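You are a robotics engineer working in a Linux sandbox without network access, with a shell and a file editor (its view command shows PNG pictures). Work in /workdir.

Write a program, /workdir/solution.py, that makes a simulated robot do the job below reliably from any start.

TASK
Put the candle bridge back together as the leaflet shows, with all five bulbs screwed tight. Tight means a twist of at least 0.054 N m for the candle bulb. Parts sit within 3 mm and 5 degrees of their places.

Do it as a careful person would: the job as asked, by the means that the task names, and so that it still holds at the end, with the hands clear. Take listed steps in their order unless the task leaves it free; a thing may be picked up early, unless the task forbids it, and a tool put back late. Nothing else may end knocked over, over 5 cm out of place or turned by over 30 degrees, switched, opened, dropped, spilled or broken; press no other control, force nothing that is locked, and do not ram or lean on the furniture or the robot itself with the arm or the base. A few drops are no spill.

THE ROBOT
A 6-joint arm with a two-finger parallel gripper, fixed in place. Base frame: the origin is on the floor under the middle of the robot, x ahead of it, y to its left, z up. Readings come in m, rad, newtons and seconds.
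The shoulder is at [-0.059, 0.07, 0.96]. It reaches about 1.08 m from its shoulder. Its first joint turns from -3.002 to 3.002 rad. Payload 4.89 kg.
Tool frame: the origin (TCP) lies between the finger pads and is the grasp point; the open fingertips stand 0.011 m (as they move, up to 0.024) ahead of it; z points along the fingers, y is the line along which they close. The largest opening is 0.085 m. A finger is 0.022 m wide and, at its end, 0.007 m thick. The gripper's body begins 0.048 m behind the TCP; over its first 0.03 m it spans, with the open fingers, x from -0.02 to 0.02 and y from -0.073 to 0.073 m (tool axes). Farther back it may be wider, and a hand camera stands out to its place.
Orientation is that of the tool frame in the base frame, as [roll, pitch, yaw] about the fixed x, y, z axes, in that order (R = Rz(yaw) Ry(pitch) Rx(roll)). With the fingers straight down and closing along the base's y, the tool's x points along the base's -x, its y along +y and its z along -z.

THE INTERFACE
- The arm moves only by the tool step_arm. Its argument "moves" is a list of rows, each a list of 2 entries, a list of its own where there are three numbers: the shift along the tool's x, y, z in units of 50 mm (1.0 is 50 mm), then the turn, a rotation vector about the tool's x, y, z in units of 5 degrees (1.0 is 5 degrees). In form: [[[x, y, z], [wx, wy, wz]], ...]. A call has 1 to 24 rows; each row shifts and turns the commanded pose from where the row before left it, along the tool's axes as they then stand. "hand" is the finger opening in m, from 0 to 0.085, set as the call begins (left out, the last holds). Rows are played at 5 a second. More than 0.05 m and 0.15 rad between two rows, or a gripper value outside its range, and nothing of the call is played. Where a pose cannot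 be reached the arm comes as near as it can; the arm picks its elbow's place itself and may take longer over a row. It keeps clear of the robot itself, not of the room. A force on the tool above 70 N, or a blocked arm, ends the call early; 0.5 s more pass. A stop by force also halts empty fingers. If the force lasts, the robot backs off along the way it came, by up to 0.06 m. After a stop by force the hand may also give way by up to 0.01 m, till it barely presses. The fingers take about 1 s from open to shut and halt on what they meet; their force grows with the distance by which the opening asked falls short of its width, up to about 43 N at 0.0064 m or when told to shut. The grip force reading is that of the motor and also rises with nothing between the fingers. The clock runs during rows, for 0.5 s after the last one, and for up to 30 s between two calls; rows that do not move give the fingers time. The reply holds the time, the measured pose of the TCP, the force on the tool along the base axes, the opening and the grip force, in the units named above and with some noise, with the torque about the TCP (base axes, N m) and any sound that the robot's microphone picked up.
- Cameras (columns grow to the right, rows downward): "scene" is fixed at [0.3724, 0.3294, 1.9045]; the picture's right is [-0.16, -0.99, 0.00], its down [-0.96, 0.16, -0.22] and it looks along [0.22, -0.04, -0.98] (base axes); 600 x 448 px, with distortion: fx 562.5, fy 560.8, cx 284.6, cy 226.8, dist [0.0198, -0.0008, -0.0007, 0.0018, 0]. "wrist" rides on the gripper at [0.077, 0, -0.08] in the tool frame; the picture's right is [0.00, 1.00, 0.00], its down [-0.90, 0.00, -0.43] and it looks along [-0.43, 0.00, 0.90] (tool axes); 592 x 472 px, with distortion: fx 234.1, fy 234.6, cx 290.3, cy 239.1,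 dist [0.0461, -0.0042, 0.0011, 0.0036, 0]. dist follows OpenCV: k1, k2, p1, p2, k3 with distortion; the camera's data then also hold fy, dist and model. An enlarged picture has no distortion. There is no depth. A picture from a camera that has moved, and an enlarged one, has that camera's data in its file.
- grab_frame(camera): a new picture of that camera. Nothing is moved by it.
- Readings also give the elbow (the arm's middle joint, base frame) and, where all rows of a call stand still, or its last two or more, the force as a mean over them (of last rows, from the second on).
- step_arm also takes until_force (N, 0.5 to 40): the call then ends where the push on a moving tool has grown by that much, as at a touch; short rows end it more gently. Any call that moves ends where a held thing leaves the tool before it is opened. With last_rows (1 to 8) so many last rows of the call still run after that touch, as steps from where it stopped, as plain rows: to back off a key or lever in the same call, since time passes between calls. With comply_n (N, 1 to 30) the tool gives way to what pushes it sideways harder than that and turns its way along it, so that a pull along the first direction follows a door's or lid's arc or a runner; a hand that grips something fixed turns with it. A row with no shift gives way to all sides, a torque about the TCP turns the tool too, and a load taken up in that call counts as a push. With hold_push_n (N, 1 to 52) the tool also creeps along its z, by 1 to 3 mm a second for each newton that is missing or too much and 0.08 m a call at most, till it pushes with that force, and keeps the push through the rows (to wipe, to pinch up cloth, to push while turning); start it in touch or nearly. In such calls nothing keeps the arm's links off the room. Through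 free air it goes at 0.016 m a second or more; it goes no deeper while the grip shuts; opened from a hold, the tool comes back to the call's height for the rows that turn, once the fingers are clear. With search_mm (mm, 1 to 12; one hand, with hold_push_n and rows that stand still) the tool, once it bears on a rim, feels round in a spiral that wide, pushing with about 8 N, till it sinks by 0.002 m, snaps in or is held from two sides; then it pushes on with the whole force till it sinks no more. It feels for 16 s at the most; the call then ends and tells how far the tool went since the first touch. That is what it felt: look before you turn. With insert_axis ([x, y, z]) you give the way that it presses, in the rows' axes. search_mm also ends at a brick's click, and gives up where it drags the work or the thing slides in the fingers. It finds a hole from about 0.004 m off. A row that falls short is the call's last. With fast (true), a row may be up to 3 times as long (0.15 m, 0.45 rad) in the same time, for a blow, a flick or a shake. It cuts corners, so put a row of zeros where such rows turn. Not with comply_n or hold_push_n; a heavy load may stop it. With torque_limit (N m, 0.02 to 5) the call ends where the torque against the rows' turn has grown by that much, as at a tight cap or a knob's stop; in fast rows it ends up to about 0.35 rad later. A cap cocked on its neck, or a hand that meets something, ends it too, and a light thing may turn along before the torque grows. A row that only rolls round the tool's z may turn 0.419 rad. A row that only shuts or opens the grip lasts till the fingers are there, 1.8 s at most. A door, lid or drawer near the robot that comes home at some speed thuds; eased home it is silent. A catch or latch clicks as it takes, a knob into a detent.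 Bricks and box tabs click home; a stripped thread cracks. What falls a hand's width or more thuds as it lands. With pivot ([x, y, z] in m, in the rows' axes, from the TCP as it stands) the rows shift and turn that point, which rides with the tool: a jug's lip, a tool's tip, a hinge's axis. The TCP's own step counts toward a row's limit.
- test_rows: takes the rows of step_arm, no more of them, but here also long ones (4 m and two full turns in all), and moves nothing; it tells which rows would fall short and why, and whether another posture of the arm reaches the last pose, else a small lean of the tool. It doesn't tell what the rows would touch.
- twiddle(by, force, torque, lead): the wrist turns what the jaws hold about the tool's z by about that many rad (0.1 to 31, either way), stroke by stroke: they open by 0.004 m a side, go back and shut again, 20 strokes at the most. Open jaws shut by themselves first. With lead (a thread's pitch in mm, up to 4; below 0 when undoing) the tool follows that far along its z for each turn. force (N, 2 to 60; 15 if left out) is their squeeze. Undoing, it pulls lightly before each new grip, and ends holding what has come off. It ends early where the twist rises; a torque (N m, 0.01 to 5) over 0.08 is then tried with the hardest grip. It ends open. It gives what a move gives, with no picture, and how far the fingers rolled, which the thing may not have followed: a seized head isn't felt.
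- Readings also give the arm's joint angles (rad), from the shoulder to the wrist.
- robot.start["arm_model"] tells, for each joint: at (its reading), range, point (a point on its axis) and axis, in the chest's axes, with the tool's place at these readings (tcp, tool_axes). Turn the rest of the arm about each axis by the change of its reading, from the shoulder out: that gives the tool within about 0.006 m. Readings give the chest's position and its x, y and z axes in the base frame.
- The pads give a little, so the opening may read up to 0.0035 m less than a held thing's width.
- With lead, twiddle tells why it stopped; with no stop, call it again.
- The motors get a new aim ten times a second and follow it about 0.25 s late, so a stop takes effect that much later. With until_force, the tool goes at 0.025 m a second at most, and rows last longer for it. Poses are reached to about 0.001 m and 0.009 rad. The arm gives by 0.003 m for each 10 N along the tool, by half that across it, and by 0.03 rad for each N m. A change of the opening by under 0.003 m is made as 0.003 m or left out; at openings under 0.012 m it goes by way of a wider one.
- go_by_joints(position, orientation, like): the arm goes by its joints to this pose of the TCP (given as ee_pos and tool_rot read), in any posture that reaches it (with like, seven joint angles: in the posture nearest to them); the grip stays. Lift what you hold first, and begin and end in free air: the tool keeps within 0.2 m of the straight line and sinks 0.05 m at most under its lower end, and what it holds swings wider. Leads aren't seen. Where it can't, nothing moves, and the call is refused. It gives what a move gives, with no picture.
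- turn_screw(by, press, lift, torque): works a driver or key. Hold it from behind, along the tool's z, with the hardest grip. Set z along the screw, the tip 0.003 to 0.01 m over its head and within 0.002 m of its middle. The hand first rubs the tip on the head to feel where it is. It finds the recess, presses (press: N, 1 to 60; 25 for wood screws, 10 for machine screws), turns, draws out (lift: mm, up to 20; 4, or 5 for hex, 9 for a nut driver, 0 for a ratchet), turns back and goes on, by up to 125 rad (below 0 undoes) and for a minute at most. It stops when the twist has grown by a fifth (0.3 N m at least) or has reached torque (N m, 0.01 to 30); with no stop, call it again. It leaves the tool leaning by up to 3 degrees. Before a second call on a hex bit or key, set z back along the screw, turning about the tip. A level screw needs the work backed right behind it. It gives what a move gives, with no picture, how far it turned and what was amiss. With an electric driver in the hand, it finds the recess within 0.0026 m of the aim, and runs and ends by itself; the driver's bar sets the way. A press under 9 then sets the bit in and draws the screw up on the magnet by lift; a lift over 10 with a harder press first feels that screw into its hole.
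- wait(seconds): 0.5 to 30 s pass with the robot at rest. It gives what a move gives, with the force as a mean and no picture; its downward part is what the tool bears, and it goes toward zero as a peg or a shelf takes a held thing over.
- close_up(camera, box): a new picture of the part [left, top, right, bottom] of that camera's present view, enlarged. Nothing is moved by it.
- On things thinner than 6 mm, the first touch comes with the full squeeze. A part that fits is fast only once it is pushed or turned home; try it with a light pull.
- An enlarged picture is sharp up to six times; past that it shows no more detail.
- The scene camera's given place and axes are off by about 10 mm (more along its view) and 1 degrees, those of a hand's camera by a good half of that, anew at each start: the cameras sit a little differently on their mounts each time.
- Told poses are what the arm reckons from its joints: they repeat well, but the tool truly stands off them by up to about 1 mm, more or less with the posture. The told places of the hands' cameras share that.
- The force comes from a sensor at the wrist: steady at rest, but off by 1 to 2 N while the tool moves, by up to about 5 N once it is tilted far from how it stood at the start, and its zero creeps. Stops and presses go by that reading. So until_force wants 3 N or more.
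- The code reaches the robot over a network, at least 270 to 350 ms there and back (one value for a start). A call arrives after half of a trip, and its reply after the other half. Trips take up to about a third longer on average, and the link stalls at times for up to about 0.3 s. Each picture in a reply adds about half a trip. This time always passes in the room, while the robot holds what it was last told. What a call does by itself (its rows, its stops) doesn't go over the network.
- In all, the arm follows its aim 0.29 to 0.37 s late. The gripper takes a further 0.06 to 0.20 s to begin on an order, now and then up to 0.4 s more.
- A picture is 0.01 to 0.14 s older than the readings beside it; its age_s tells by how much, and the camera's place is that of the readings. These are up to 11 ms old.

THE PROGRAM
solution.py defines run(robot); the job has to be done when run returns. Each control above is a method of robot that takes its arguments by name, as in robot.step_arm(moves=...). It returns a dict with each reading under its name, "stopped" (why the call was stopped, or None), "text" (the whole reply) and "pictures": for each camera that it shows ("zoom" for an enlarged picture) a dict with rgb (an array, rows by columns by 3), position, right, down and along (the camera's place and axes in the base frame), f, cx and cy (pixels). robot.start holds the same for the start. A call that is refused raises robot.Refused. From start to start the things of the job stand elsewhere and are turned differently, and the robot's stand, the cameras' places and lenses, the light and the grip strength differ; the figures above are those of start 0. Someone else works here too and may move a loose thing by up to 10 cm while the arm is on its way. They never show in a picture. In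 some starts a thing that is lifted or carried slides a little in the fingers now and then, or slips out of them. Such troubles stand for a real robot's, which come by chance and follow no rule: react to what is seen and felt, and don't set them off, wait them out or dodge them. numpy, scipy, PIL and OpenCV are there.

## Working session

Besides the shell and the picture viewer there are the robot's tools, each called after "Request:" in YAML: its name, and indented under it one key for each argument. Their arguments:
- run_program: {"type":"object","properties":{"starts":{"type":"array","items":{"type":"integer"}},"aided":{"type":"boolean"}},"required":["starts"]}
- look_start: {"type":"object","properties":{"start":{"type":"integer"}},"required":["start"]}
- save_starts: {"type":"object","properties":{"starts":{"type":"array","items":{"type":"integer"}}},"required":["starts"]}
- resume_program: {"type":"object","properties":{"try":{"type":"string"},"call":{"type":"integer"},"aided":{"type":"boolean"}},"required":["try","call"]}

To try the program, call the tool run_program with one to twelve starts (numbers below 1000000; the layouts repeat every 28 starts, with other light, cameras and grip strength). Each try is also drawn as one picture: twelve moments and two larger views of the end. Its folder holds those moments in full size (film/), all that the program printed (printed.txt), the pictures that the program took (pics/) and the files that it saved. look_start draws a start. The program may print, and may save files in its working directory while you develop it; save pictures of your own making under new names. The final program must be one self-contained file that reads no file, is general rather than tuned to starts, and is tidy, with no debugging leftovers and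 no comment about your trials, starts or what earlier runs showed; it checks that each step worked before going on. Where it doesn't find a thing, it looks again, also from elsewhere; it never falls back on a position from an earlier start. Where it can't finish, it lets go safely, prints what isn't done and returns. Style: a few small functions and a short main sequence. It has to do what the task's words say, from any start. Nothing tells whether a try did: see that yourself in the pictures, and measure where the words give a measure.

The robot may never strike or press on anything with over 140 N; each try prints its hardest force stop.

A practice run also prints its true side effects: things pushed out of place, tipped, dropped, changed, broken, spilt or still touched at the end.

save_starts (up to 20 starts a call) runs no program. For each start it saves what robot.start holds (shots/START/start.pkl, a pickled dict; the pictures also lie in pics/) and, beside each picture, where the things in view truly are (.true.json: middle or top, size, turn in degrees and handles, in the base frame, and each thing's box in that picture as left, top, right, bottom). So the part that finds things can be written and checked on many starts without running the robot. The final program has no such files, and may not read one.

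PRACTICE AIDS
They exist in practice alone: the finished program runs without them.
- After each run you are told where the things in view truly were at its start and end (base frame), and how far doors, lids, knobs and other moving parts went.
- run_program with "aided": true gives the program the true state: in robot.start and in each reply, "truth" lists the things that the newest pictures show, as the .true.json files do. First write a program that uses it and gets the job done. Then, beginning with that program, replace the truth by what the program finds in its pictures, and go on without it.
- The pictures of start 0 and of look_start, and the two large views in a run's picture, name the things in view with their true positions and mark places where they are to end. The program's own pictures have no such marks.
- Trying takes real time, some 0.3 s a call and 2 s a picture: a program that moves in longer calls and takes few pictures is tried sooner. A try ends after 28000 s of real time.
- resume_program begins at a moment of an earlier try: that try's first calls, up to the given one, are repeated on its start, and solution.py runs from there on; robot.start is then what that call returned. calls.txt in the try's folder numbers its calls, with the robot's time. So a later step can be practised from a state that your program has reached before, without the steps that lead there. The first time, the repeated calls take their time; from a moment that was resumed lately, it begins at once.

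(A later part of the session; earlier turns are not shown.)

View /tmp/a.png

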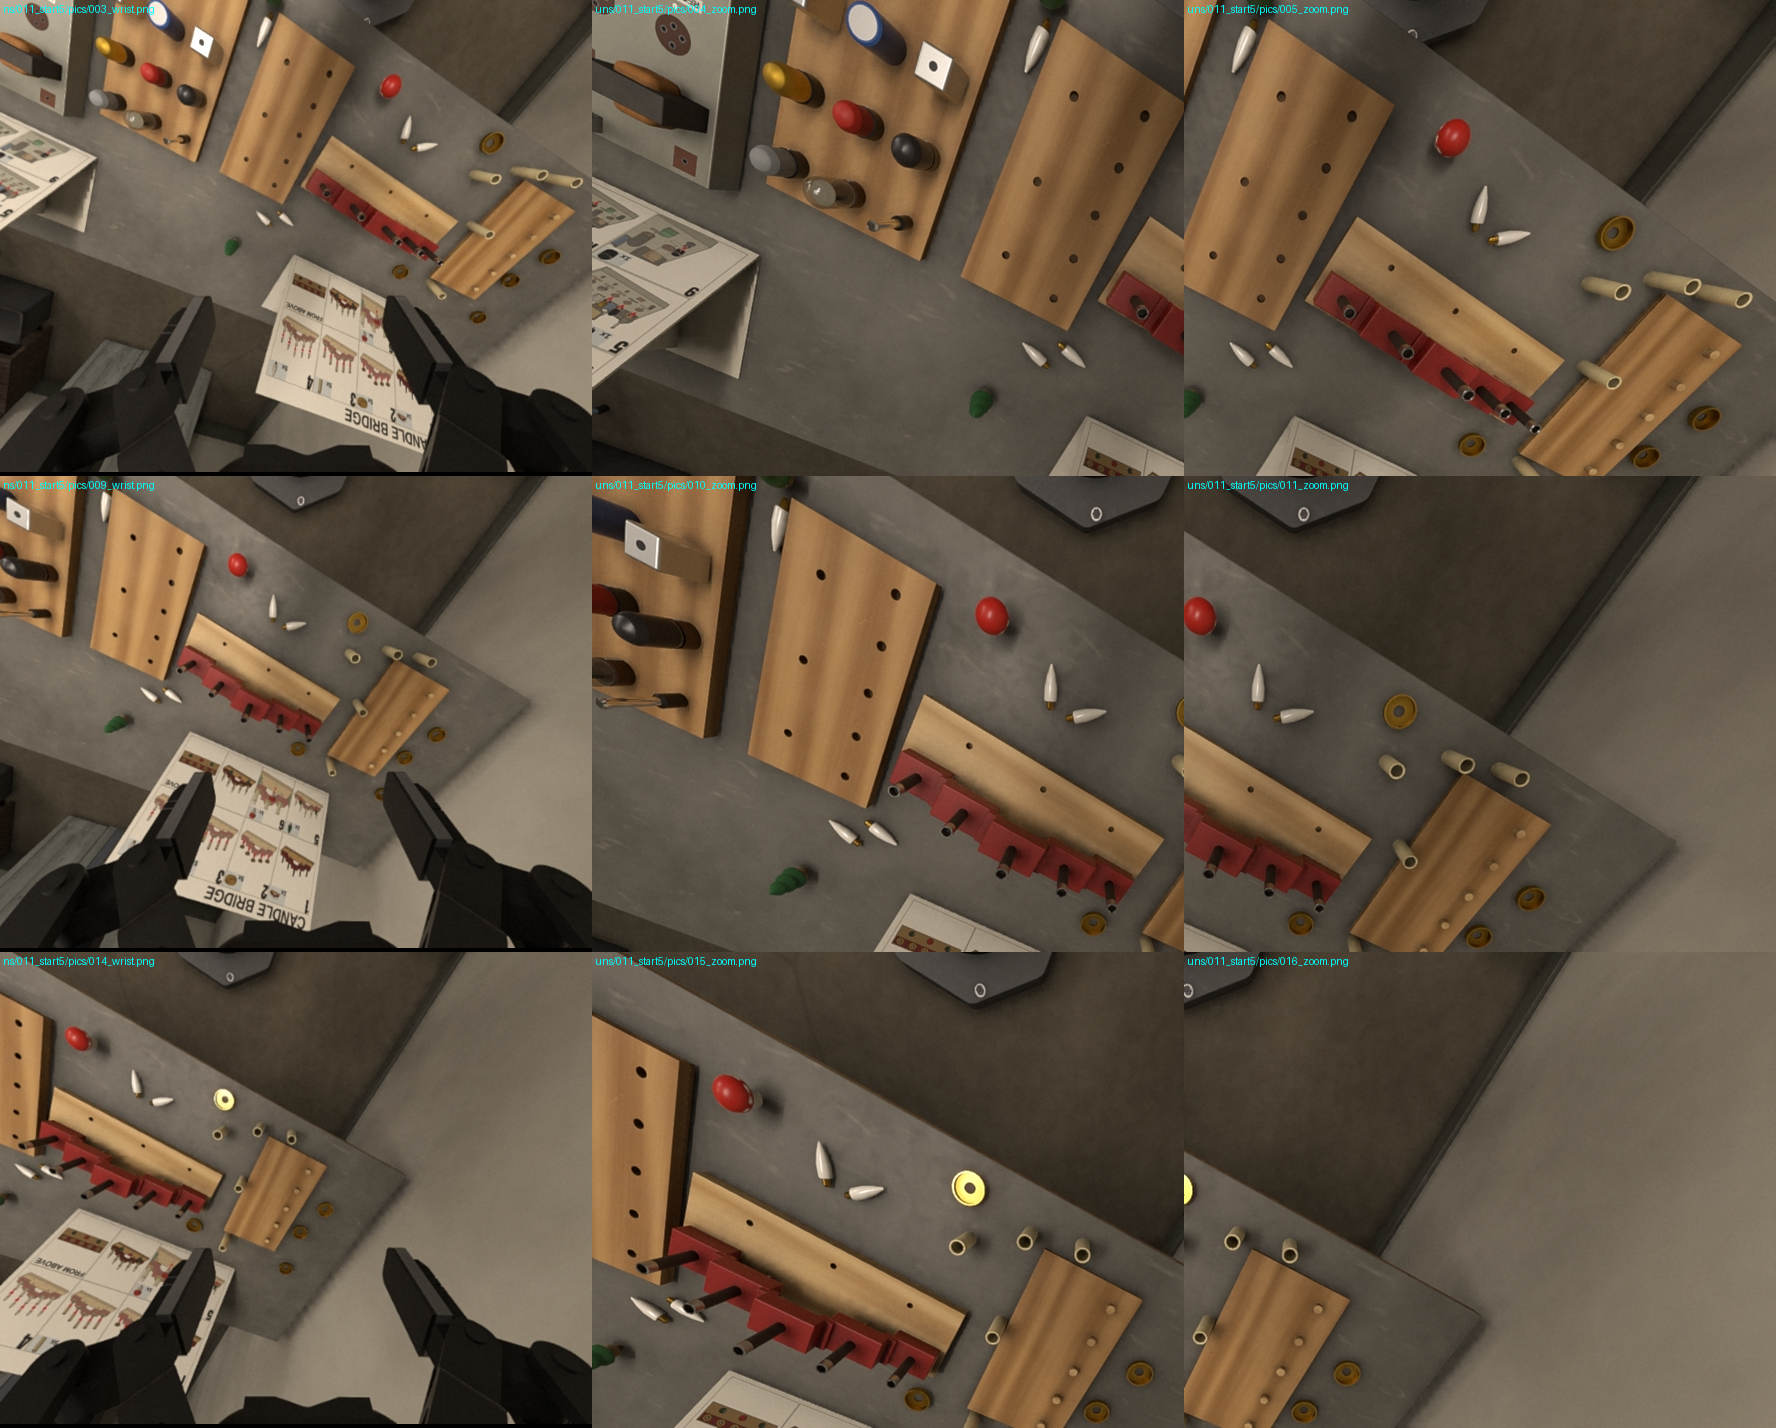

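Request:
run_program:
  starts: [12,13,14,15,16,17,18,19,20,21,22,23]

```text
start 12: the program ran to its end; ended at 15 s after 16 calls; force stops 0; side effects: none; picture: runs/012_start12/film.png
truly, at the start (base frame, m): candle bridge middle [0.661, 0.184, 0.821], turned -106.0 degrees; drip ring middle [0.785, 0.556, 0.753], turned -18.0 degrees; candle sleeve middle [0.658, 0.531, 0.782], turned 168.0 degrees; drip ring middle [0.688, 0.461, 0.758], turned 87.0 degrees; candle sleeve middle [0.858, 0.303, 0.77], turned 158.0 degrees; drip ring middle [0.829, 0.359, 0.746], turned -126.0 degrees; candle sleeve middle [0.817, 0.492, 0.782], turned 84.0 degrees; drip ring middle [0.57, 0.607, 0.746], turned -81.0 degrees; candle sleeve middle [0.517, 0.42, 0.77], turned -103.0 degrees; drip ring middle [0.82, 0.223, 0.746], turned 71.0 degrees; candle sleeve middle [0.898, 0.539, 0.77], turned 55.0 degrees; fir tree middle [0.827, 0.141, 0.777], turned -15.0 degrees; toadstool middle [0.524, -0.151, 0.768], turned 59.0 degrees; fir tree middle [0.902, -0.066, 0.777], turned -96.0 degrees; candle bulb middle [0.824, -0.008, 0.748], turned -92.0 degrees; candle bulb middle [0.743, -0.022, 0.748], turned 166.0 degrees
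truly, at the end (base frame, m): candle bridge middle [0.661, 0.184, 0.821], turned -106.0 degrees; drip ring middle [0.785, 0.556, 0.753], turned -18.0 degrees; candle sleeve middle [0.658, 0.531, 0.782], turned 168.0 degrees; drip ring middle [0.688, 0.461, 0.758], turned 87.0 degrees; candle sleeve middle [0.858, 0.303, 0.77], turned 158.0 degrees; drip ring middle [0.829, 0.359, 0.746], turned -126.0 degrees; candle sleeve middle [0.817, 0.492, 0.782], turned 84.0 degrees; drip ring middle [0.57, 0.607, 0.746], turned -81.0 degrees; candle sleeve middle [0.517, 0.42, 0.77], turned -103.0 degrees; drip ring middle [0.82, 0.223, 0.746], turned 71.0 degrees; candle sleeve middle [0.898, 0.539, 0.77], turned 55.0 degrees; fir tree middle [0.827, 0.141, 0.777], turned -15.0 degrees; toadstool middle [0.524, -0.151, 0.768], turned 59.0 degrees; fir tree middle [0.902, -0.066, 0.777], turned -96.0 degrees; candle bulb middle [0.824, -0.008, 0.748], turned -92.0 degrees; candle bulb middle [0.743, -0.022, 0.748], turned 166.0 degrees
(476, 592, 3) 397.5 8793 13

start 13: the program ran to its end; ended at 15 s after 16 calls; force stops 0; side effects: none; picture: runs/012_start13/film.png
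truly, at the start (base frame, m): candle bridge middle [0.714, 0.246, 0.821], turned -91.0 degrees; drip ring middle [0.507, 0.636, 0.746], turned -42.0 degrees; candle sleeve middle [0.475, 0.435, 0.77], turned 121.0 degrees; drip ring middle [0.582, 0.649, 0.746], turned 172.0 degrees; candle sleeve middle [0.667, 0.57, 0.782], turned 118.0 degrees; drip ring middle [0.597, 0.306, 0.746], turned -63.0 degrees; candle sleeve middle [0.579, 0.396, 0.77], turned -73.0 degrees; drip ring middle [0.716, 0.692, 0.746], turned -36.0 degrees; candle sleeve middle [0.538, 0.526, 0.782], turned -152.0 degrees; drip ring middle [0.785, 0.527, 0.758], turned -14.0 degrees; candle sleeve middle [0.706, 0.515, 0.782], turned -21.0 degrees; fir tree middle [0.551, 0.046, 0.777], turned -12.0 degrees; toadstool middle [0.855, -0.157, 0.768], turned -26.0 degrees; fir tree middle [0.569, 0.157, 0.777], turned -176.0 degrees; candle bulb middle [0.856, -0.058, 0.748], turned -84.0 degrees; candle bulb middle [0.58, 0.216, 0.748], turned -59.0 degrees
truly, at the end (base frame, m): candle bridge middle [0.714, 0.246, 0.821], turned -91.0 degrees; drip ring middle [0.507, 0.636, 0.746], turned -42.0 degrees; candle sleeve middle [0.475, 0.435, 0.77], turned 121.0 degrees; drip ring middle [0.582, 0.649, 0.746], turned 172.0 degrees; candle sleeve middle [0.667, 0.57, 0.782], turned 118.0 degrees; drip ring middle [0.597, 0.306, 0.746], turned -63.0 degrees; candle sleeve middle [0.579, 0.396, 0.77], turned -73.0 degrees; drip ring middle [0.716, 0.692, 0.746], turned -36.0 degrees; candle sleeve middle [0.538, 0.526, 0.782], turned -152.0 degrees; drip ring middle [0.785, 0.527, 0.758], turned -14.0 degrees; candle sleeve middle [0.706, 0.515, 0.782], turned -21.0 degrees; fir tree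 middle [0.551, 0.046, 0.777], turned -12.0 degrees; toadstool middle [0.855, -0.157, 0.768], turned -26.0 degrees; fir tree middle [0.569, 0.157, 0.777], turned -176.0 degrees; candle bulb middle [0.856, -0.058, 0.748], turned -84.0 degrees; candle bulb middle [0.58, 0.216, 0.748], turned -59.0 degrees
(476, 592, 3) 397.5 8831 12

start 14: the program ran to its end; ended at 14 s after 16 calls; force stops 0; side effects: none; picture: runs/012_start14/film.png
truly, at the start (base frame, m): candle bridge middle [0.698, 0.278, 0.821], turned -92.0 degrees; drip ring middle [0.557, 0.156, 0.746], turned -173.0 degrees; candle sleeve middle [0.597, 0.701, 0.77], turned 32.0 degrees; drip ring middle [0.513, 0.434, 0.746], turned -74.0 degrees; candle sleeve middle [0.839, 0.486, 0.749], turned 5.0 degrees; drip ring middle [0.772, 0.652, 0.758], turned 53.0 degrees; candle sleeve middle [0.544, 0.67, 0.782], turned -79.0 degrees; drip ring middle [0.837, 0.357, 0.746], turned 175.0 degrees; candle sleeve middle [0.778, 0.577, 0.782], turned 160.0 degrees; drip ring middle [0.699, 0.573, 0.758], turned 85.0 degrees; candle sleeve middle [0.863, 0.549, 0.77], turned 93.0 degrees; fir tree middle [0.479, 0.223, 0.777], turned 164.0 degrees; toadstool middle [0.827, -0.007, 0.768], turned 104.0 degrees; fir tree middle [0.494, 0.052, 0.777], turned -138.0 degrees; candle bulb middle [0.618, 0.354, 0.747], turned -117.0 degrees; candle bulb middle [0.476, -0.02, 0.748], turned 101.0 degrees
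truly, at the end (base frame, m): candle bridge middle [0.698, 0.278, 0.821], turned -92.0 degrees; drip ring middle [0.557, 0.156, 0.746], turned -173.0 degrees; candle sleeve middle [0.597, 0.701, 0.77], turned 32.0 degrees; drip ring middle [0.513, 0.434, 0.746], turned -74.0 degrees; candle sleeve middle [0.839, 0.486, 0.749], turned 5.0 degrees; drip ring middle [0.772, 0.652, 0.758], turned 53.0 degrees; candle sleeve middle [0.544, 0.67, 0.782], turned -79.0 degrees; drip ring middle [0.837, 0.357, 0.746], turned 175.0 degrees; candle sleeve middle [0.778, 0.577, 0.782], turned 160.0 degrees; drip ring middle [0.699, 0.573, 0.758], turned 85.0 degrees; candle sleeve middle [0.863, 0.549, 0.77], turned 93.0 degrees; fir tree middle [0.479, 0.223, 0.777], turned 164.0 degrees; toadstool middle [0.827, -0.007, 0.768], turned 104.0 degrees; fir tree middle [0.494, 0.052, 0.777], turned -138.0 degrees; candle bulb middle [0.618, 0.354, 0.747], turned -117.0 degrees; candle bulb middle [0.476, -0.02, 0.748], turned 101.0 degrees
(476, 592, 3) 397.5 8793 12

start 15: the program ran to its end; ended at 15 s after 16 calls; force stops 0; side effects: none; picture: runs/012_start15/film.png
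truly, at the start (base frame, m): candle bridge middle [0.655, 0.23, 0.821], turned -90.0 degrees; drip ring middle [0.463, 0.339, 0.746], turned 24.0 degrees; candle sleeve middle [0.485, 0.39, 0.77], turned 3.0 degrees; drip ring middle [0.494, 0.244, 0.746], turned -169.0 degrees; candle sleeve middle [0.439, 0.562, 0.77], turned -60.0 degrees; drip ring middle [0.76, 0.4, 0.746], turned 158.0 degrees; candle sleeve middle [0.652, 0.518, 0.782], turned 123.0 degrees; drip ring middle [0.825, 0.551, 0.746], turned 60.0 degrees; candle sleeve middle [0.745, 0.627, 0.749], turned -3.0 degrees; drip ring middle [0.634, 0.678, 0.746], turned -18.0 degrees; candle sleeve middle [0.56, 0.327, 0.77], turned -144.0 degrees; fir tree middle [0.488, 0.087, 0.777], turned -14.0 degrees; toadstool middle [0.505, -0.149, 0.768], turned -48.0 degrees; fir tree middle [0.765, 0.184, 0.777], turned -129.0 degrees; candle bulb middle [0.477, 0.037, 0.748], turned -18.0 degrees; candle bulb middle [0.428, -0.076, 0.748], turned 46.0 degrees
truly, at the end (base frame, m): candle bridge middle [0.655, 0.23, 0.821], turned -90.0 degrees; drip ring middle [0.463, 0.339, 0.746], turned 24.0 degrees; candle sleeve middle [0.485, 0.39, 0.77], turned 3.0 degrees; drip ring middle [0.494, 0.244, 0.746], turned -169.0 degrees; candle sleeve middle [0.439, 0.562, 0.77], turned -60.0 degrees; drip ring middle [0.76, 0.4, 0.746], turned 158.0 degrees; candle sleeve middle [0.652, 0.518, 0.782], turned 123.0 degrees; drip ring middle [0.825, 0.551, 0.746], turned 60.0 degrees; candle sleeve middle [0.745, 0.627, 0.749], turned -3.0 degrees; drip ring middle [0.634, 0.678, 0.746], turned -18.0 degrees; candle sleeve middle [0.56, 0.327, 0.77], turned -144.0 degrees; fir tree middle [0.488, 0.087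, 0.777], turned -14.0 degrees; toadstool middle [0.505, -0.149, 0.768], turned -48.0 degrees; fir tree middle [0.765, 0.184, 0.777], turned -129.0 degrees; candle bulb middle [0.477, 0.037, 0.748], turned -18.0 degrees; candle bulb middle [0.428, -0.076, 0.748], turned 46.0 degrees
(476, 592, 3) 397.5 8813 15

start 16: the program ran to its end; ended at 16 s after 16 calls; force stops 0; side effects: none; picture: runs/012_start16/film.png
truly, at the start (base frame, m): candle bridge middle [0.659, 0.125, 0.821], turned -92.0 degrees; drip ring middle [0.478, 0.126, 0.746], turned -18.0 degrees; candle sleeve middle [0.5, 0.259, 0.77], turned 110.0 degrees; drip ring middle [0.662, 0.493, 0.758], turned 152.0 degrees; candle sleeve middle [0.684, 0.323, 0.763], turned 165.0 degrees; drip ring middle [0.744, 0.374, 0.753], turned 126.0 degrees; candle sleeve middle [0.765, 0.26, 0.77], turned 55.0 degrees; drip ring middle [0.502, 0.318, 0.746], turned -68.0 degrees; candle sleeve middle [0.781, 0.319, 0.77], turned -72.0 degrees; drip ring middle [0.869, 0.483, 0.746], turned 79.0 degrees; candle sleeve middle [0.616, 0.368, 0.782], turned -166.0 degrees; fir tree middle [0.568, -0.25, 0.777], turned -171.0 degrees; toadstool middle [0.55, 0.142, 0.768], turned -76.0 degrees; fir tree middle [0.439, 0.026, 0.777], turned -63.0 degrees; candle bulb middle [0.779, -0.067, 0.748], turned 104.0 degrees; candle bulb middle [0.531, 0.066, 0.748], turned -2.0 degrees
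truly, at the end (base frame, m): candle bridge middle [0.659, 0.125, 0.821], turned -92.0 degrees; drip ring middle [0.478, 0.126, 0.746], turned -18.0 degrees; candle sleeve middle [0.5, 0.259, 0.77], turned 110.0 degrees; drip ring middle [0.662, 0.493, 0.758], turned 152.0 degrees; candle sleeve middle [0.684, 0.323, 0.763], turned 165.0 degrees; drip ring middle [0.744, 0.374, 0.753], turned 126.0 degrees; candle sleeve middle [0.765, 0.26, 0.77], turned 55.0 degrees; drip ring middle [0.502, 0.318, 0.746], turned -68.0 degrees; candle sleeve middle [0.781, 0.319, 0.77], turned -72.0 degrees; drip ring middle [0.869, 0.483, 0.746], turned 79.0 degrees; candle sleeve middle [0.616, 0.368, 0.782], turned -166.0 degrees; fir tree middle [0.568, -0.25, 0.777], turned -171.0 degrees; toadstool middle [0.55, 0.142, 0.768], turned -76.0 degrees; fir tree middle [0.439, 0.026, 0.777], turned -63.0 degrees; candle bulb middle [0.779, -0.067, 0.748], turned 104.0 degrees; candle bulb middle [0.531, 0.066, 0.748], turned -2.0 degrees
(476, 592, 3) 397.5 8828 14

start 17: the program ran to its end; ended at 16 s after 16 calls; force stops 0; side effects: none; picture: runs/012_start17/film.png
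truly, at the start (base frame, m): candle bridge middle [0.755, 0.23, 0.821], turned -90.0 degrees; drip ring middle [0.645, 0.433, 0.755], turned 167.0 degrees; candle sleeve middle [0.673, 0.637, 0.77], turned -122.0 degrees; drip ring middle [0.85, 0.574, 0.758], turned -75.0 degrees; candle sleeve middle [0.712, 0.503, 0.782], turned 172.0 degrees; drip ring middle [0.922, 0.622, 0.746], turned 6.0 degrees; candle sleeve middle [0.521, 0.537, 0.77], turned -69.0 degrees; drip ring middle [0.599, 0.278, 0.746], turned -74.0 degrees; candle sleeve middle [0.88, 0.376, 0.77], turned 116.0 degrees; drip ring middle [0.866, 0.512, 0.754], turned -83.0 degrees; candle sleeve middle [0.539, 0.631, 0.77], turned 9.0 degrees; fir tree middle [0.542, 0.077, 0.777], turned 90.0 degrees; toadstool middle [0.538, -0.137, 0.768], turned 159.0 degrees; fir tree middle [0.6, 0.119, 0.777], turned 58.0 degrees; candle bulb middle [0.862, -0.012, 0.748], turned -109.0 degrees; candle bulb middle [0.856, 0.054, 0.748], turned -136.0 degrees
truly, at the end (base frame, m): candle bridge middle [0.755, 0.23, 0.821], turned -90.0 degrees; drip ring middle [0.645, 0.433, 0.755], turned 167.0 degrees; candle sleeve middle [0.673, 0.637, 0.77], turned -122.0 degrees; drip ring middle [0.85, 0.574, 0.758], turned -75.0 degrees; candle sleeve middle [0.712, 0.503, 0.782], turned 172.0 degrees; drip ring middle [0.922, 0.622, 0.746], turned 6.0 degrees; candle sleeve middle [0.521, 0.537, 0.77], turned -69.0 degrees; drip ring middle [0.599, 0.278, 0.746], turned -74.0 degrees; candle sleeve middle [0.88, 0.376, 0.77], turned 116.0 degrees; drip ring middle [0.866, 0.512, 0.754], turned -83.0 degrees; candle sleeve middle [0.539, 0.631, 0.77], turned 9.0 degrees; fir tree middle [0.542, 0.077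, 0.777], turned 90.0 degrees; toadstool middle [0.538, -0.137, 0.768], turned 159.0 degrees; fir tree middle [0.6, 0.119, 0.777], turned 58.0 degrees; candle bulb middle [0.862, -0.012, 0.748], turned -109.0 degrees; candle bulb middle [0.856, 0.054, 0.748], turned -136.0 degrees
(476, 592, 3) 397.5 8832 13

start 18: the program ran to its end; ended at 15 s after 16 calls; force stops 0; side effects: none; picture: runs/012_start18/film.png
truly, at the start (base frame, m): candle bridge middle [0.658, 0.276, 0.821], turned -91.0 degrees; drip ring middle [0.742, 0.492, 0.755], turned 155.0 degrees; candle sleeve middle [0.781, 0.556, 0.77], turned -31.0 degrees; drip ring middle [0.531, 0.3, 0.746], turned -173.0 degrees; candle sleeve middle [0.607, 0.708, 0.77], turned -90.0 degrees; drip ring middle [0.547, 0.379, 0.746], turned 87.0 degrees; candle sleeve middle [0.623, 0.514, 0.782], turned -10.0 degrees; drip ring middle [0.749, 0.731, 0.746], turned 149.0 degrees; candle sleeve middle [0.576, 0.557, 0.782], turned 163.0 degrees; drip ring middle [0.743, 0.622, 0.758], turned -152.0 degrees; candle sleeve middle [0.438, 0.5, 0.77], turned -63.0 degrees; fir tree middle [0.498, -0.117, 0.764], turned 173.0 degrees; toadstool middle [0.451, 0.111, 0.768], turned 125.0 degrees; fir tree middle [0.878, -0.035, 0.777], turned -166.0 degrees; candle bulb middle [0.46, 0.293, 0.748], turned 149.0 degrees; candle bulb middle [0.558, 0.11, 0.748], turned 63.0 degrees
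truly, at the end (base frame, m): candle bridge middle [0.658, 0.276, 0.821], turned -91.0 degrees; drip ring middle [0.742, 0.492, 0.755], turned 155.0 degrees; candle sleeve middle [0.781, 0.556, 0.77], turned -31.0 degrees; drip ring middle [0.531, 0.3, 0.746], turned -173.0 degrees; candle sleeve middle [0.607, 0.708, 0.77], turned -90.0 degrees; drip ring middle [0.547, 0.379, 0.746], turned 87.0 degrees; candle sleeve middle [0.623, 0.514, 0.782], turned -10.0 degrees; drip ring middle [0.749, 0.731, 0.746], turned 149.0 degrees; candle sleeve middle [0.576, 0.557, 0.782], turned 163.0 degrees; drip ring middle [0.743, 0.622, 0.758], turned -152.0 degrees; candle sleeve middle [0.438, 0.5, 0.77], turned -63.0 degrees; fir tree middle [0.498, -0.117, 0.764], turned 173.0 degrees; toadstool middle [0.451, 0.111, 0.768], turned 125.0 degrees; fir tree middle [0.878, -0.035, 0.777], turned -166.0 degrees; candle bulb middle [0.46, 0.293, 0.748], turned 149.0 degrees; candle bulb middle [0.558, 0.11, 0.748], turned 63.0 degrees
(476, 592, 3) 397.5 8791 12

start 19: the program ran to its end; ended at 17 s after 16 calls; force stops 0; side effects: none; picture: runs/012_start19/film.png
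truly, at the start (base frame, m): candle bridge middle [0.649, 0.185, 0.821], turned -88.0 degrees; drip ring middle [0.774, 0.318, 0.746], turned -115.0 degrees; candle sleeve middle [0.435, 0.552, 0.77], turned -25.0 degrees; drip ring middle [0.508, 0.271, 0.746], turned 128.0 degrees; candle sleeve middle [0.423, 0.295, 0.77], turned -98.0 degrees; drip ring middle [0.496, 0.353, 0.746], turned -153.0 degrees; candle sleeve middle [0.769, 0.488, 0.77], turned 118.0 degrees; drip ring middle [0.766, 0.134, 0.746], turned 47.0 degrees; candle sleeve middle [0.565, 0.587, 0.77], turned -71.0 degrees; drip ring middle [0.855, 0.52, 0.746], turned 175.0 degrees; candle sleeve middle [0.731, 0.562, 0.77], turned 35.0 degrees; fir tree middle [0.452, 0.006, 0.777], turned 3.0 degrees; toadstool middle [0.493, 0.181, 0.768], turned 27.0 degrees; fir tree middle [0.534, 0.114, 0.777], turned -17.0 degrees; candle bulb middle [0.553, -0.026, 0.748], turned -175.0 degrees; candle bulb middle [0.769, -0.202, 0.748], turned -165.0 degrees
truly, at the end (base frame, m): candle bridge middle [0.649, 0.185, 0.821], turned -88.0 degrees; drip ring middle [0.774, 0.318, 0.746], turned -115.0 degrees; candle sleeve middle [0.435, 0.552, 0.77], turned -25.0 degrees; drip ring middle [0.508, 0.271, 0.746], turned 128.0 degrees; candle sleeve middle [0.423, 0.295, 0.77], turned -98.0 degrees; drip ring middle [0.496, 0.353, 0.746], turned -153.0 degrees; candle sleeve middle [0.769, 0.488, 0.77], turned 118.0 degrees; drip ring middle [0.766, 0.134, 0.746], turned 47.0 degrees; candle sleeve middle [0.565, 0.587, 0.77], turned -71.0 degrees; drip ring middle [0.855, 0.52, 0.746], turned 175.0 degrees; candle sleeve middle [0.731, 0.562, 0.77], turned 35.0 degrees; fir tree middle [0.452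, 0.006, 0.777], turned 3.0 degrees; toadstool middle [0.493, 0.181, 0.768], turned 27.0 degrees; fir tree middle [0.534, 0.114, 0.777], turned -17.0 degrees; candle bulb middle [0.553, -0.026, 0.748], turned -175.0 degrees; candle bulb middle [0.769, -0.202, 0.748], turned -165.0 degrees
(476, 592, 3) 397.5 8811 14

start 20: the program ran to its end; ended at 18 s after 16 calls; force stops 0; side effects: none; picture: runs/012_start20/film.png
truly, at the start (base frame, m): candle bridge middle [0.23, 0.645, 0.821], turned 180.0 degrees; drip ring middle [0.661, 0.749, 0.746], turned 15.0 degrees; candle sleeve middle [0.434, 0.772, 0.782], turned -157.0 degrees; drip ring middle [0.243, 0.864, 0.746], turned 11.0 degrees; candle sleeve middle [0.654, 0.554, 0.77], turned 138.0 degrees; drip ring middle [0.435, 0.542, 0.758], turned 147.0 degrees; candle sleeve middle [0.441, 0.882, 0.77], turned -67.0 degrees; drip ring middle [0.342, 0.797, 0.746], turned -41.0 degrees; candle sleeve middle [0.38, 0.505, 0.77], turned -89.0 degrees; drip ring middle [0.251, 0.525, 0.746], turned 67.0 degrees; candle sleeve middle [0.609, 0.531, 0.77], turned -127.0 degrees; fir tree middle [-0.085, 0.878, 0.777], turned -57.0 degrees; toadstool middle [0.269, 0.799, 0.768], turned 135.0 degrees; fir tree middle [-0.159, 0.59, 0.755], turned 4.0 degrees; candle bulb middle [0.029, 0.594, 0.748], turned 83.0 degrees; candle bulb middle [-0.116, 0.547, 0.748], turned 5.0 degrees
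truly, at the end (base frame, m): candle bridge middle [0.23, 0.645, 0.821], turned 180.0 degrees; drip ring middle [0.661, 0.749, 0.746], turned 15.0 degrees; candle sleeve middle [0.434, 0.772, 0.782], turned -157.0 degrees; drip ring middle [0.243, 0.864, 0.746], turned 11.0 degrees; candle sleeve middle [0.654, 0.554, 0.77], turned 138.0 degrees; drip ring middle [0.435, 0.542, 0.758], turned 147.0 degrees; candle sleeve middle [0.441, 0.882, 0.77], turned -67.0 degrees; drip ring middle [0.342, 0.797, 0.746], turned -41.0 degrees; candle sleeve middle [0.38, 0.505, 0.77], turned -89.0 degrees; drip ring middle [0.251, 0.525, 0.746], turned 67.0 degrees; candle sleeve middle [0.609, 0.531, 0.77], turned -127.0 degrees; fir tree middle [-0.085, 0.878, 0.777], turned -57.0 degrees; toadstool middle [0.269, 0.799, 0.768], turned 135.0 degrees; fir tree middle [-0.159, 0.59, 0.755], turned 4.0 degrees; candle bulb middle [0.029, 0.594, 0.748], turned 83.0 degrees; candle bulb middle [-0.116, 0.547, 0.748], turned 5.0 degrees
(476, 592, 3) 397.5 8810 13

start 21: the program ran to its end; ended at 15 s after 16 calls; force stops 0; side effects: none; picture: runs/012_start21/film.png
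truly, at the start (base frame, m): candle bridge middle [0.555, 0.23, 0.821], turned -90.0 degrees; drip ring middle [0.36, 0.345, 0.746], turned 150.0 degrees; candle sleeve middle [0.425, 0.377, 0.77], turned 56.0 degrees; drip ring middle [0.368, 0.607, 0.754], turned -161.0 degrees; candle sleeve middle [0.623, 0.479, 0.782], turned 128.0 degrees; drip ring middle [0.439, 0.264, 0.746], turned -47.0 degrees; candle sleeve middle [0.682, 0.306, 0.77], turned 129.0 degrees; drip ring middle [0.711, 0.528, 0.746], turned -149.0 degrees; candle sleeve middle [0.684, 0.403, 0.77], turned 8.0 degrees; drip ring middle [0.73, 0.632, 0.746], turned 179.0 degrees; candle sleeve middle [0.642, 0.396, 0.77], turned 79.0 degrees; fir tree middle [0.426, 0.075, 0.777], turned -130.0 degrees; toadstool middle [0.353, 0.072, 0.768], turned 121.0 degrees; fir tree middle [0.728, -0.152, 0.777], turned -99.0 degrees; candle bulb middle [0.451, -0.02, 0.777], turned -111.0 degrees; candle bulb middle [0.314, 0.175, 0.748], turned -126.0 degrees
truly, at the end (base frame, m): candle bridge middle [0.555, 0.23, 0.821], turned -90.0 degrees; drip ring middle [0.36, 0.345, 0.746], turned 150.0 degrees; candle sleeve middle [0.425, 0.377, 0.77], turned 56.0 degrees; drip ring middle [0.368, 0.607, 0.754], turned -161.0 degrees; candle sleeve middle [0.623, 0.479, 0.782], turned 128.0 degrees; drip ring middle [0.439, 0.264, 0.746], turned -47.0 degrees; candle sleeve middle [0.682, 0.306, 0.77], turned 129.0 degrees; drip ring middle [0.711, 0.528, 0.746], turned -149.0 degrees; candle sleeve middle [0.684, 0.403, 0.77], turned 8.0 degrees; drip ring middle [0.73, 0.632, 0.746], turned 179.0 degrees; candle sleeve middle [0.642, 0.396, 0.77], turned 79.0 degrees; fir tree middle [0.426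, 0.075, 0.777], turned -130.0 degrees; toadstool middle [0.353, 0.072, 0.768], turned 121.0 degrees; fir tree middle [0.728, -0.152, 0.777], turned -99.0 degrees; candle bulb middle [0.451, -0.02, 0.777], turned -111.0 degrees; candle bulb middle [0.314, 0.175, 0.748], turned -126.0 degrees
(476, 592, 3) 397.5 8793 13

start 22: the program ran to its end; ended at 17 s after 16 calls; force stops 0; side effects: none; picture: runs/012_start22/film.png
truly, at the start (base frame, m): candle bridge middle [0.655, 0.23, 0.821], turned -90.0 degrees; drip ring middle [0.53, 0.202, 0.746], turned 155.0 degrees; candle sleeve middle [0.632, 0.657, 0.77], turned -79.0 degrees; drip ring middle [0.785, 0.366, 0.746], turned 85.0 degrees; candle sleeve middle [0.616, 0.611, 0.77], turned 140.0 degrees; drip ring middle [0.819, 0.44, 0.746], turned -93.0 degrees; candle sleeve middle [0.443, 0.512, 0.77], turned 33.0 degrees; drip ring middle [0.649, 0.447, 0.758], turned -123.0 degrees; candle sleeve middle [0.517, 0.343, 0.77], turned 90.0 degrees; drip ring middle [0.5, 0.603, 0.754], turned 166.0 degrees; candle sleeve middle [0.459, 0.409, 0.77], turned 82.0 degrees; fir tree middle [0.45, 0.1, 0.777], turned 125.0 degrees; toadstool middle [0.766, 0.147, 0.768], turned -155.0 degrees; fir tree middle [0.507, 0.123, 0.777], turned 173.0 degrees; candle bulb middle [0.756, 0.056, 0.748], turned -149.0 degrees; candle bulb middle [0.455, 0.022, 0.748], turned 24.0 degrees
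truly, at the end (base frame, m): candle bridge middle [0.655, 0.23, 0.821], turned -90.0 degrees; drip ring middle [0.53, 0.202, 0.746], turned 155.0 degrees; candle sleeve middle [0.632, 0.657, 0.77], turned -79.0 degrees; drip ring middle [0.785, 0.366, 0.746], turned 85.0 degrees; candle sleeve middle [0.616, 0.611, 0.77], turned 140.0 degrees; drip ring middle [0.819, 0.44, 0.746], turned -93.0 degrees; candle sleeve middle [0.443, 0.512, 0.77], turned 33.0 degrees; drip ring middle [0.649, 0.447, 0.758], turned -123.0 degrees; candle sleeve middle [0.517, 0.343, 0.77], turned 90.0 degrees; drip ring middle [0.5, 0.603, 0.754], turned 166.0 degrees; candle sleeve middle [0.459, 0.409, 0.77], turned 82.0 degrees; fir tree middle [0.45, 0.1, 0.777], turned 125.0 degrees; toadstool middle [0.766, 0.147, 0.768], turned -155.0 degrees; fir tree middle [0.507, 0.123, 0.777], turned 173.0 degrees; candle bulb middle [0.756, 0.056, 0.748], turned -149.0 degrees; candle bulb middle [0.455, 0.022, 0.748], turned 24.0 degrees
(476, 592, 3) 397.5 8813 15

start 23: the program ran to its end; ended at 14 s after 16 calls; force stops 0; side effects: none; picture: runs/012_start23/film.png
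truly, at the start (base frame, m): candle bridge middle [0.512, 0.277, 0.821], turned 73.0 degrees; drip ring middle [0.674, 0.712, 0.746], turned 141.0 degrees; candle sleeve middle [0.462, 0.69, 0.749], turned -7.0 degrees; drip ring middle [0.46, 0.522, 0.758], turned 159.0 degrees; candle sleeve middle [0.655, 0.643, 0.782], turned 150.0 degrees; drip ring middle [0.396, 0.516, 0.75], turned 18.0 degrees; candle sleeve middle [0.736, 0.54, 0.77], turned -157.0 degrees; drip ring middle [0.765, 0.456, 0.746], turned 130.0 degrees; candle sleeve middle [0.638, 0.498, 0.782], turned 163.0 degrees; drip ring middle [0.83, 0.61, 0.746], turned -141.0 degrees; candle sleeve middle [0.727, 0.359, 0.77], turned -116.0 degrees; fir tree middle [0.383, 0.047, 0.777], turned -95.0 degrees; toadstool middle [0.713, 0.144, 0.768], turned -133.0 degrees; fir tree middle [0.391, -0.012, 0.777], turned -10.0 degrees; candle bulb middle [0.501, 0.079, 0.748], turned -16.0 degrees; candle bulb middle [0.722, -0.023, 0.748], turned 148.0 degrees
truly, at the end (base frame, m): candle bridge middle [0.512, 0.277, 0.821], turned 73.0 degrees; drip ring middle [0.674, 0.712, 0.746], turned 141.0 degrees; candle sleeve middle [0.462, 0.69, 0.749], turned -7.0 degrees; drip ring middle [0.46, 0.522, 0.758], turned 159.0 degrees; candle sleeve middle [0.655, 0.643, 0.782], turned 150.0 degrees; drip ring middle [0.396, 0.516, 0.75], turned 18.0 degrees; candle sleeve middle [0.736, 0.54, 0.77], turned -157.0 degrees; drip ring middle [0.765, 0.456, 0.746], turned 130.0 degrees; candle sleeve middle [0.638, 0.498, 0.782], turned 163.0 degrees; drip ring middle [0.83, 0.61, 0.746], turned -141.0 degrees; candle sleeve middle [0.727, 0.359, 0.77], turned -116.0 degrees; fir tree middle [0.383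, 0.047, 0.777], turned -95.0 degrees; toadstool middle [0.713, 0.144, 0.768], turned -133.0 degrees; fir tree middle [0.391, -0.012, 0.777], turned -10.0 degrees; candle bulb middle [0.501, 0.079, 0.748], turned -16.0 degrees; candle bulb middle [0.722, -0.023, 0.748], turned 148.0 degrees
(476, 592, 3) 397.5 8832 13
```

Request:
run_program:
  starts: [24,25,26,27]

```text
start 24: the program ran to its end; ended at 15 s after 16 calls; force stops 0; side effects: none; picture: runs/013_start24/film.png
truly, at the start (base frame, m): candle bridge middle [0.667, 0.341, 0.821], turned -90.0 degrees; drip ring middle [0.603, 0.748, 0.746], turned 99.0 degrees; candle sleeve middle [0.536, 0.433, 0.77], turned -67.0 degrees; drip ring middle [0.771, 0.461, 0.746], turned -122.0 degrees; candle sleeve middle [0.764, 0.666, 0.77], turned -85.0 degrees; drip ring middle [0.735, 0.739, 0.746], turned 85.0 degrees; candle sleeve middle [0.448, 0.457, 0.77], turned 81.0 degrees; drip ring middle [0.557, 0.489, 0.746], turned 35.0 degrees; candle sleeve middle [0.762, 0.522, 0.77], turned 36.0 degrees; drip ring middle [0.46, 0.576, 0.758], turned 31.0 degrees; candle sleeve middle [0.601, 0.596, 0.782], turned -163.0 degrees; fir tree middle [0.905, 0.083, 0.777], turned 30.0 degrees; toadstool middle [0.452, 0.2, 0.768], turned -174.0 degrees; fir tree middle [0.795, -0.059, 0.777], turned 157.0 degrees; candle bulb middle [0.413, 0.245, 0.748], turned -7.0 degrees; candle bulb middle [0.52, 0.292, 0.748], turned -6.0 degrees
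truly, at the end (base frame, m): candle bridge middle [0.667, 0.341, 0.821], turned -90.0 degrees; drip ring middle [0.603, 0.748, 0.746], turned 99.0 degrees; candle sleeve middle [0.536, 0.433, 0.77], turned -67.0 degrees; drip ring middle [0.771, 0.461, 0.746], turned -122.0 degrees; candle sleeve middle [0.764, 0.666, 0.77], turned -85.0 degrees; drip ring middle [0.735, 0.739, 0.746], turned 85.0 degrees; candle sleeve middle [0.448, 0.457, 0.77], turned 81.0 degrees; drip ring middle [0.557, 0.489, 0.746], turned 35.0 degrees; candle sleeve middle [0.762, 0.522, 0.77], turned 36.0 degrees; drip ring middle [0.46, 0.576, 0.758], turned 31.0 degrees; candle sleeve middle [0.601, 0.596, 0.782], turned -163.0 degrees; fir tree middle [0.905, 0.083, 0.777], turned 30.0 degrees; toadstool middle [0.452, 0.2, 0.768], turned -174.0 degrees; fir tree middle [0.795, -0.059, 0.777], turned 157.0 degrees; candle bulb middle [0.413, 0.245, 0.748], turned -7.0 degrees; candle bulb middle [0.52, 0.292, 0.748], turned -6.0 degrees
(476, 592, 3) 397.5 8871 14

start 25: the program ran to its end; ended at 14 s after 16 calls; force stops 0; side effects: none; picture: runs/013_start25/film.png
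truly, at the start (base frame, m): candle bridge middle [0.555, 0.28, 0.821], turned -90.0 degrees; drip ring middle [0.437, 0.238, 0.746], turned -41.0 degrees; candle sleeve middle [0.612, 0.628, 0.782], turned 174.0 degrees; drip ring middle [0.355, 0.276, 0.746], turned 43.0 degrees; candle sleeve middle [0.444, 0.395, 0.77], turned -25.0 degrees; drip ring middle [0.459, 0.749, 0.746], turned -144.0 degrees; candle sleeve middle [0.385, 0.577, 0.782], turned -78.0 degrees; drip ring middle [0.551, 0.691, 0.746], turned -173.0 degrees; candle sleeve middle [0.367, 0.482, 0.77], turned 27.0 degrees; drip ring middle [0.362, 0.408, 0.746], turned -33.0 degrees; candle sleeve middle [0.694, 0.6, 0.77], turned 150.0 degrees; fir tree middle [0.338, 0.036, 0.777], turned 21.0 degrees; toadstool middle [0.341, 0.126, 0.768], turned -21.0 degrees; fir tree middle [0.773, -0.02, 0.777], turned 132.0 degrees; candle bulb middle [0.664, 0.166, 0.748], turned -143.0 degrees; candle bulb middle [0.336, 0.196, 0.748], turned 117.0 degrees
truly, at the end (base frame, m): candle bridge middle [0.555, 0.28, 0.821], turned -90.0 degrees; drip ring middle [0.437, 0.238, 0.746], turned -41.0 degrees; candle sleeve middle [0.612, 0.628, 0.782], turned 174.0 degrees; drip ring middle [0.355, 0.276, 0.746], turned 43.0 degrees; candle sleeve middle [0.444, 0.395, 0.77], turned -25.0 degrees; drip ring middle [0.459, 0.749, 0.746], turned -144.0 degrees; candle sleeve middle [0.385, 0.577, 0.782], turned -78.0 degrees; drip ring middle [0.551, 0.691, 0.746], turned -173.0 degrees; candle sleeve middle [0.367, 0.482, 0.77], turned 27.0 degrees; drip ring middle [0.362, 0.408, 0.746], turned -33.0 degrees; candle sleeve middle [0.694, 0.6, 0.77], turned 150.0 degrees; fir tree middle [0.338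, 0.036, 0.777], turned 21.0 degrees; toadstool middle [0.341, 0.126, 0.768], turned -21.0 degrees; fir tree middle [0.773, -0.02, 0.777], turned 132.0 degrees; candle bulb middle [0.664, 0.166, 0.748], turned -143.0 degrees; candle bulb middle [0.336, 0.196, 0.748], turned 117.0 degrees
(476, 592, 3) 397.5 8871 14

start 26: the program ran to its end; ended at 16 s after 16 calls; force stops 0; side effects: none; picture: runs/013_start26/film.png
truly, at the start (base frame, m): candle bridge middle [0.605, 0.13, 0.821], turned -90.0 degrees; drip ring middle [0.769, 0.278, 0.746], turned -14.0 degrees; candle sleeve middle [0.482, 0.532, 0.77], turned -54.0 degrees; drip ring middle [0.641, 0.34, 0.756], turned 58.0 degrees; candle sleeve middle [0.436, 0.297, 0.749], turned 178.0 degrees; drip ring middle [0.711, 0.199, 0.746], turned -130.0 degrees; candle sleeve middle [0.731, 0.469, 0.77], turned 147.0 degrees; drip ring middle [0.454, 0.218, 0.746], turned -24.0 degrees; candle sleeve middle [0.397, 0.477, 0.77], turned -16.0 degrees; drip ring middle [0.367, 0.286, 0.746], turned -19.0 degrees; candle sleeve middle [0.745, 0.52, 0.77], turned 54.0 degrees; fir tree middle [0.437, 0.004, 0.777], turned 134.0 degrees; toadstool middle [0.379, -0.217, 0.768], turned 178.0 degrees; fir tree middle [0.506, 0.131, 0.777], turned -128.0 degrees; candle bulb middle [0.446, -0.066, 0.748], turned -45.0 degrees; candle bulb middle [0.55, -0.068, 0.748], turned -33.0 degrees
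truly, at the end (base frame, m): candle bridge middle [0.605, 0.13, 0.821], turned -90.0 degrees; drip ring middle [0.769, 0.278, 0.746], turned -14.0 degrees; candle sleeve middle [0.482, 0.532, 0.77], turned -54.0 degrees; drip ring middle [0.641, 0.34, 0.756], turned 58.0 degrees; candle sleeve middle [0.436, 0.297, 0.749], turned 178.0 degrees; drip ring middle [0.711, 0.199, 0.746], turned -130.0 degrees; candle sleeve middle [0.731, 0.469, 0.77], turned 147.0 degrees; drip ring middle [0.454, 0.218, 0.746], turned -24.0 degrees; candle sleeve middle [0.397, 0.477, 0.77], turned -16.0 degrees; drip ring middle [0.367, 0.286, 0.746], turned -19.0 degrees; candle sleeve middle [0.745, 0.52, 0.77], turned 54.0 degrees; fir tree middle [0.437, 0.004, 0.777], turned 134.0 degrees; toadstool middle [0.379, -0.217, 0.768], turned 178.0 degrees; fir tree middle [0.506, 0.131, 0.777], turned -128.0 degrees; candle bulb middle [0.446, -0.066, 0.748], turned -45.0 degrees; candle bulb middle [0.55, -0.068, 0.748], turned -33.0 degrees
(476, 592, 3) 397.5 8870 16

start 27: the program ran to its end; ended at 15 s after 16 calls; force stops 0; side effects: none; picture: runs/013_start27/film.png
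truly, at the start (base frame, m): candle bridge middle [0.655, 0.28, 0.821], turned -90.0 degrees; drip ring middle [0.583, 0.722, 0.746], turned -59.0 degrees; candle sleeve middle [0.502, 0.277, 0.77], turned -30.0 degrees; drip ring middle [0.526, 0.344, 0.746], turned 79.0 degrees; candle sleeve middle [0.77, 0.63, 0.77], turned -44.0 degrees; drip ring middle [0.763, 0.412, 0.746], turned -66.0 degrees; candle sleeve middle [0.791, 0.346, 0.77], turned 9.0 degrees; drip ring middle [0.575, 0.527, 0.758], turned -106.0 degrees; candle sleeve middle [0.448, 0.597, 0.77], turned 41.0 degrees; drip ring middle [0.819, 0.512, 0.746], turned 35.0 degrees; candle sleeve middle [0.527, 0.471, 0.77], turned -74.0 degrees; fir tree middle [0.711, -0.101, 0.755], turned 165.0 degrees; toadstool middle [0.522, 0.196, 0.768], turned 93.0 degrees; fir tree middle [0.792, 0.153, 0.777], turned -159.0 degrees; candle bulb middle [0.547, 0.257, 0.748], turned 110.0 degrees; candle bulb middle [0.75, 0.301, 0.748], turned 132.0 degrees
truly, at the end (base frame, m): candle bridge middle [0.655, 0.28, 0.821], turned -90.0 degrees; drip ring middle [0.583, 0.722, 0.746], turned -59.0 degrees; candle sleeve middle [0.502, 0.277, 0.77], turned -30.0 degrees; drip ring middle [0.526, 0.344, 0.746], turned 79.0 degrees; candle sleeve middle [0.77, 0.63, 0.77], turned -44.0 degrees; drip ring middle [0.763, 0.412, 0.746], turned -66.0 degrees; candle sleeve middle [0.791, 0.346, 0.77], turned 9.0 degrees; drip ring middle [0.575, 0.527, 0.758], turned -106.0 degrees; candle sleeve middle [0.448, 0.597, 0.77], turned 41.0 degrees; drip ring middle [0.819, 0.512, 0.746], turned 35.0 degrees; candle sleeve middle [0.527, 0.471, 0.77], turned -74.0 degrees; fir tree middle [0.711, -0.101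, 0.755], turned 165.0 degrees; toadstool middle [0.522, 0.196, 0.768], turned 93.0 degrees; fir tree middle [0.792, 0.153, 0.777], turned -159.0 degrees; candle bulb middle [0.547, 0.257, 0.748], turned 110.0 degrees; candle bulb middle [0.75, 0.301, 0.748], turned 132.0 degrees
(476, 592, 3) 397.5 8872 13
```

```bash
cd /workdir
cat > tools/data.py <<'E'
import pickle, glob, json, numpy as np
def log(s,pat='01[123]'): return pickle.load(open(glob.glob(f'/workdir/runs/{pat}_start{s}/log.pkl')[0],'rb'))
def truth(s):
    out=[]
    for cam in ('scene','wrist'):
        for t in json.load(open(f'/workdir/shots/{s%28}/pics/000_{cam}.true.json'))['things']:
            if not any(np.allclose(t['centre'],u['centre'],atol=1e-3) for u in out): out.append(t)
    return out
def start(s): return pickle.load(open(f'/workdir/shots/{s}/start.pkl','rb'))
E
python3 - <<'E'
import sys; sys.path.insert(0,'tools')
from data import *; import cv2
ims=[]
for s in range(28):
    L=log(s); im=L[4]['pic']['rgb']
    ims.append(cv2.putText(im[:330].copy(),str(s),(5,25),0,0.9,(255,255,0),2))
ims=[cv2.resize(i,None,fx=0.8,fy=0.8,interpolation=cv2.INTER_AREA) for i in ims]
cv2.imwrite('/tmp/a.png',np.vstack([np.hstack(ims[i:i+4]) for i in range(0,28,4)])[...,::-1])
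E
```

```text
(no output)
```

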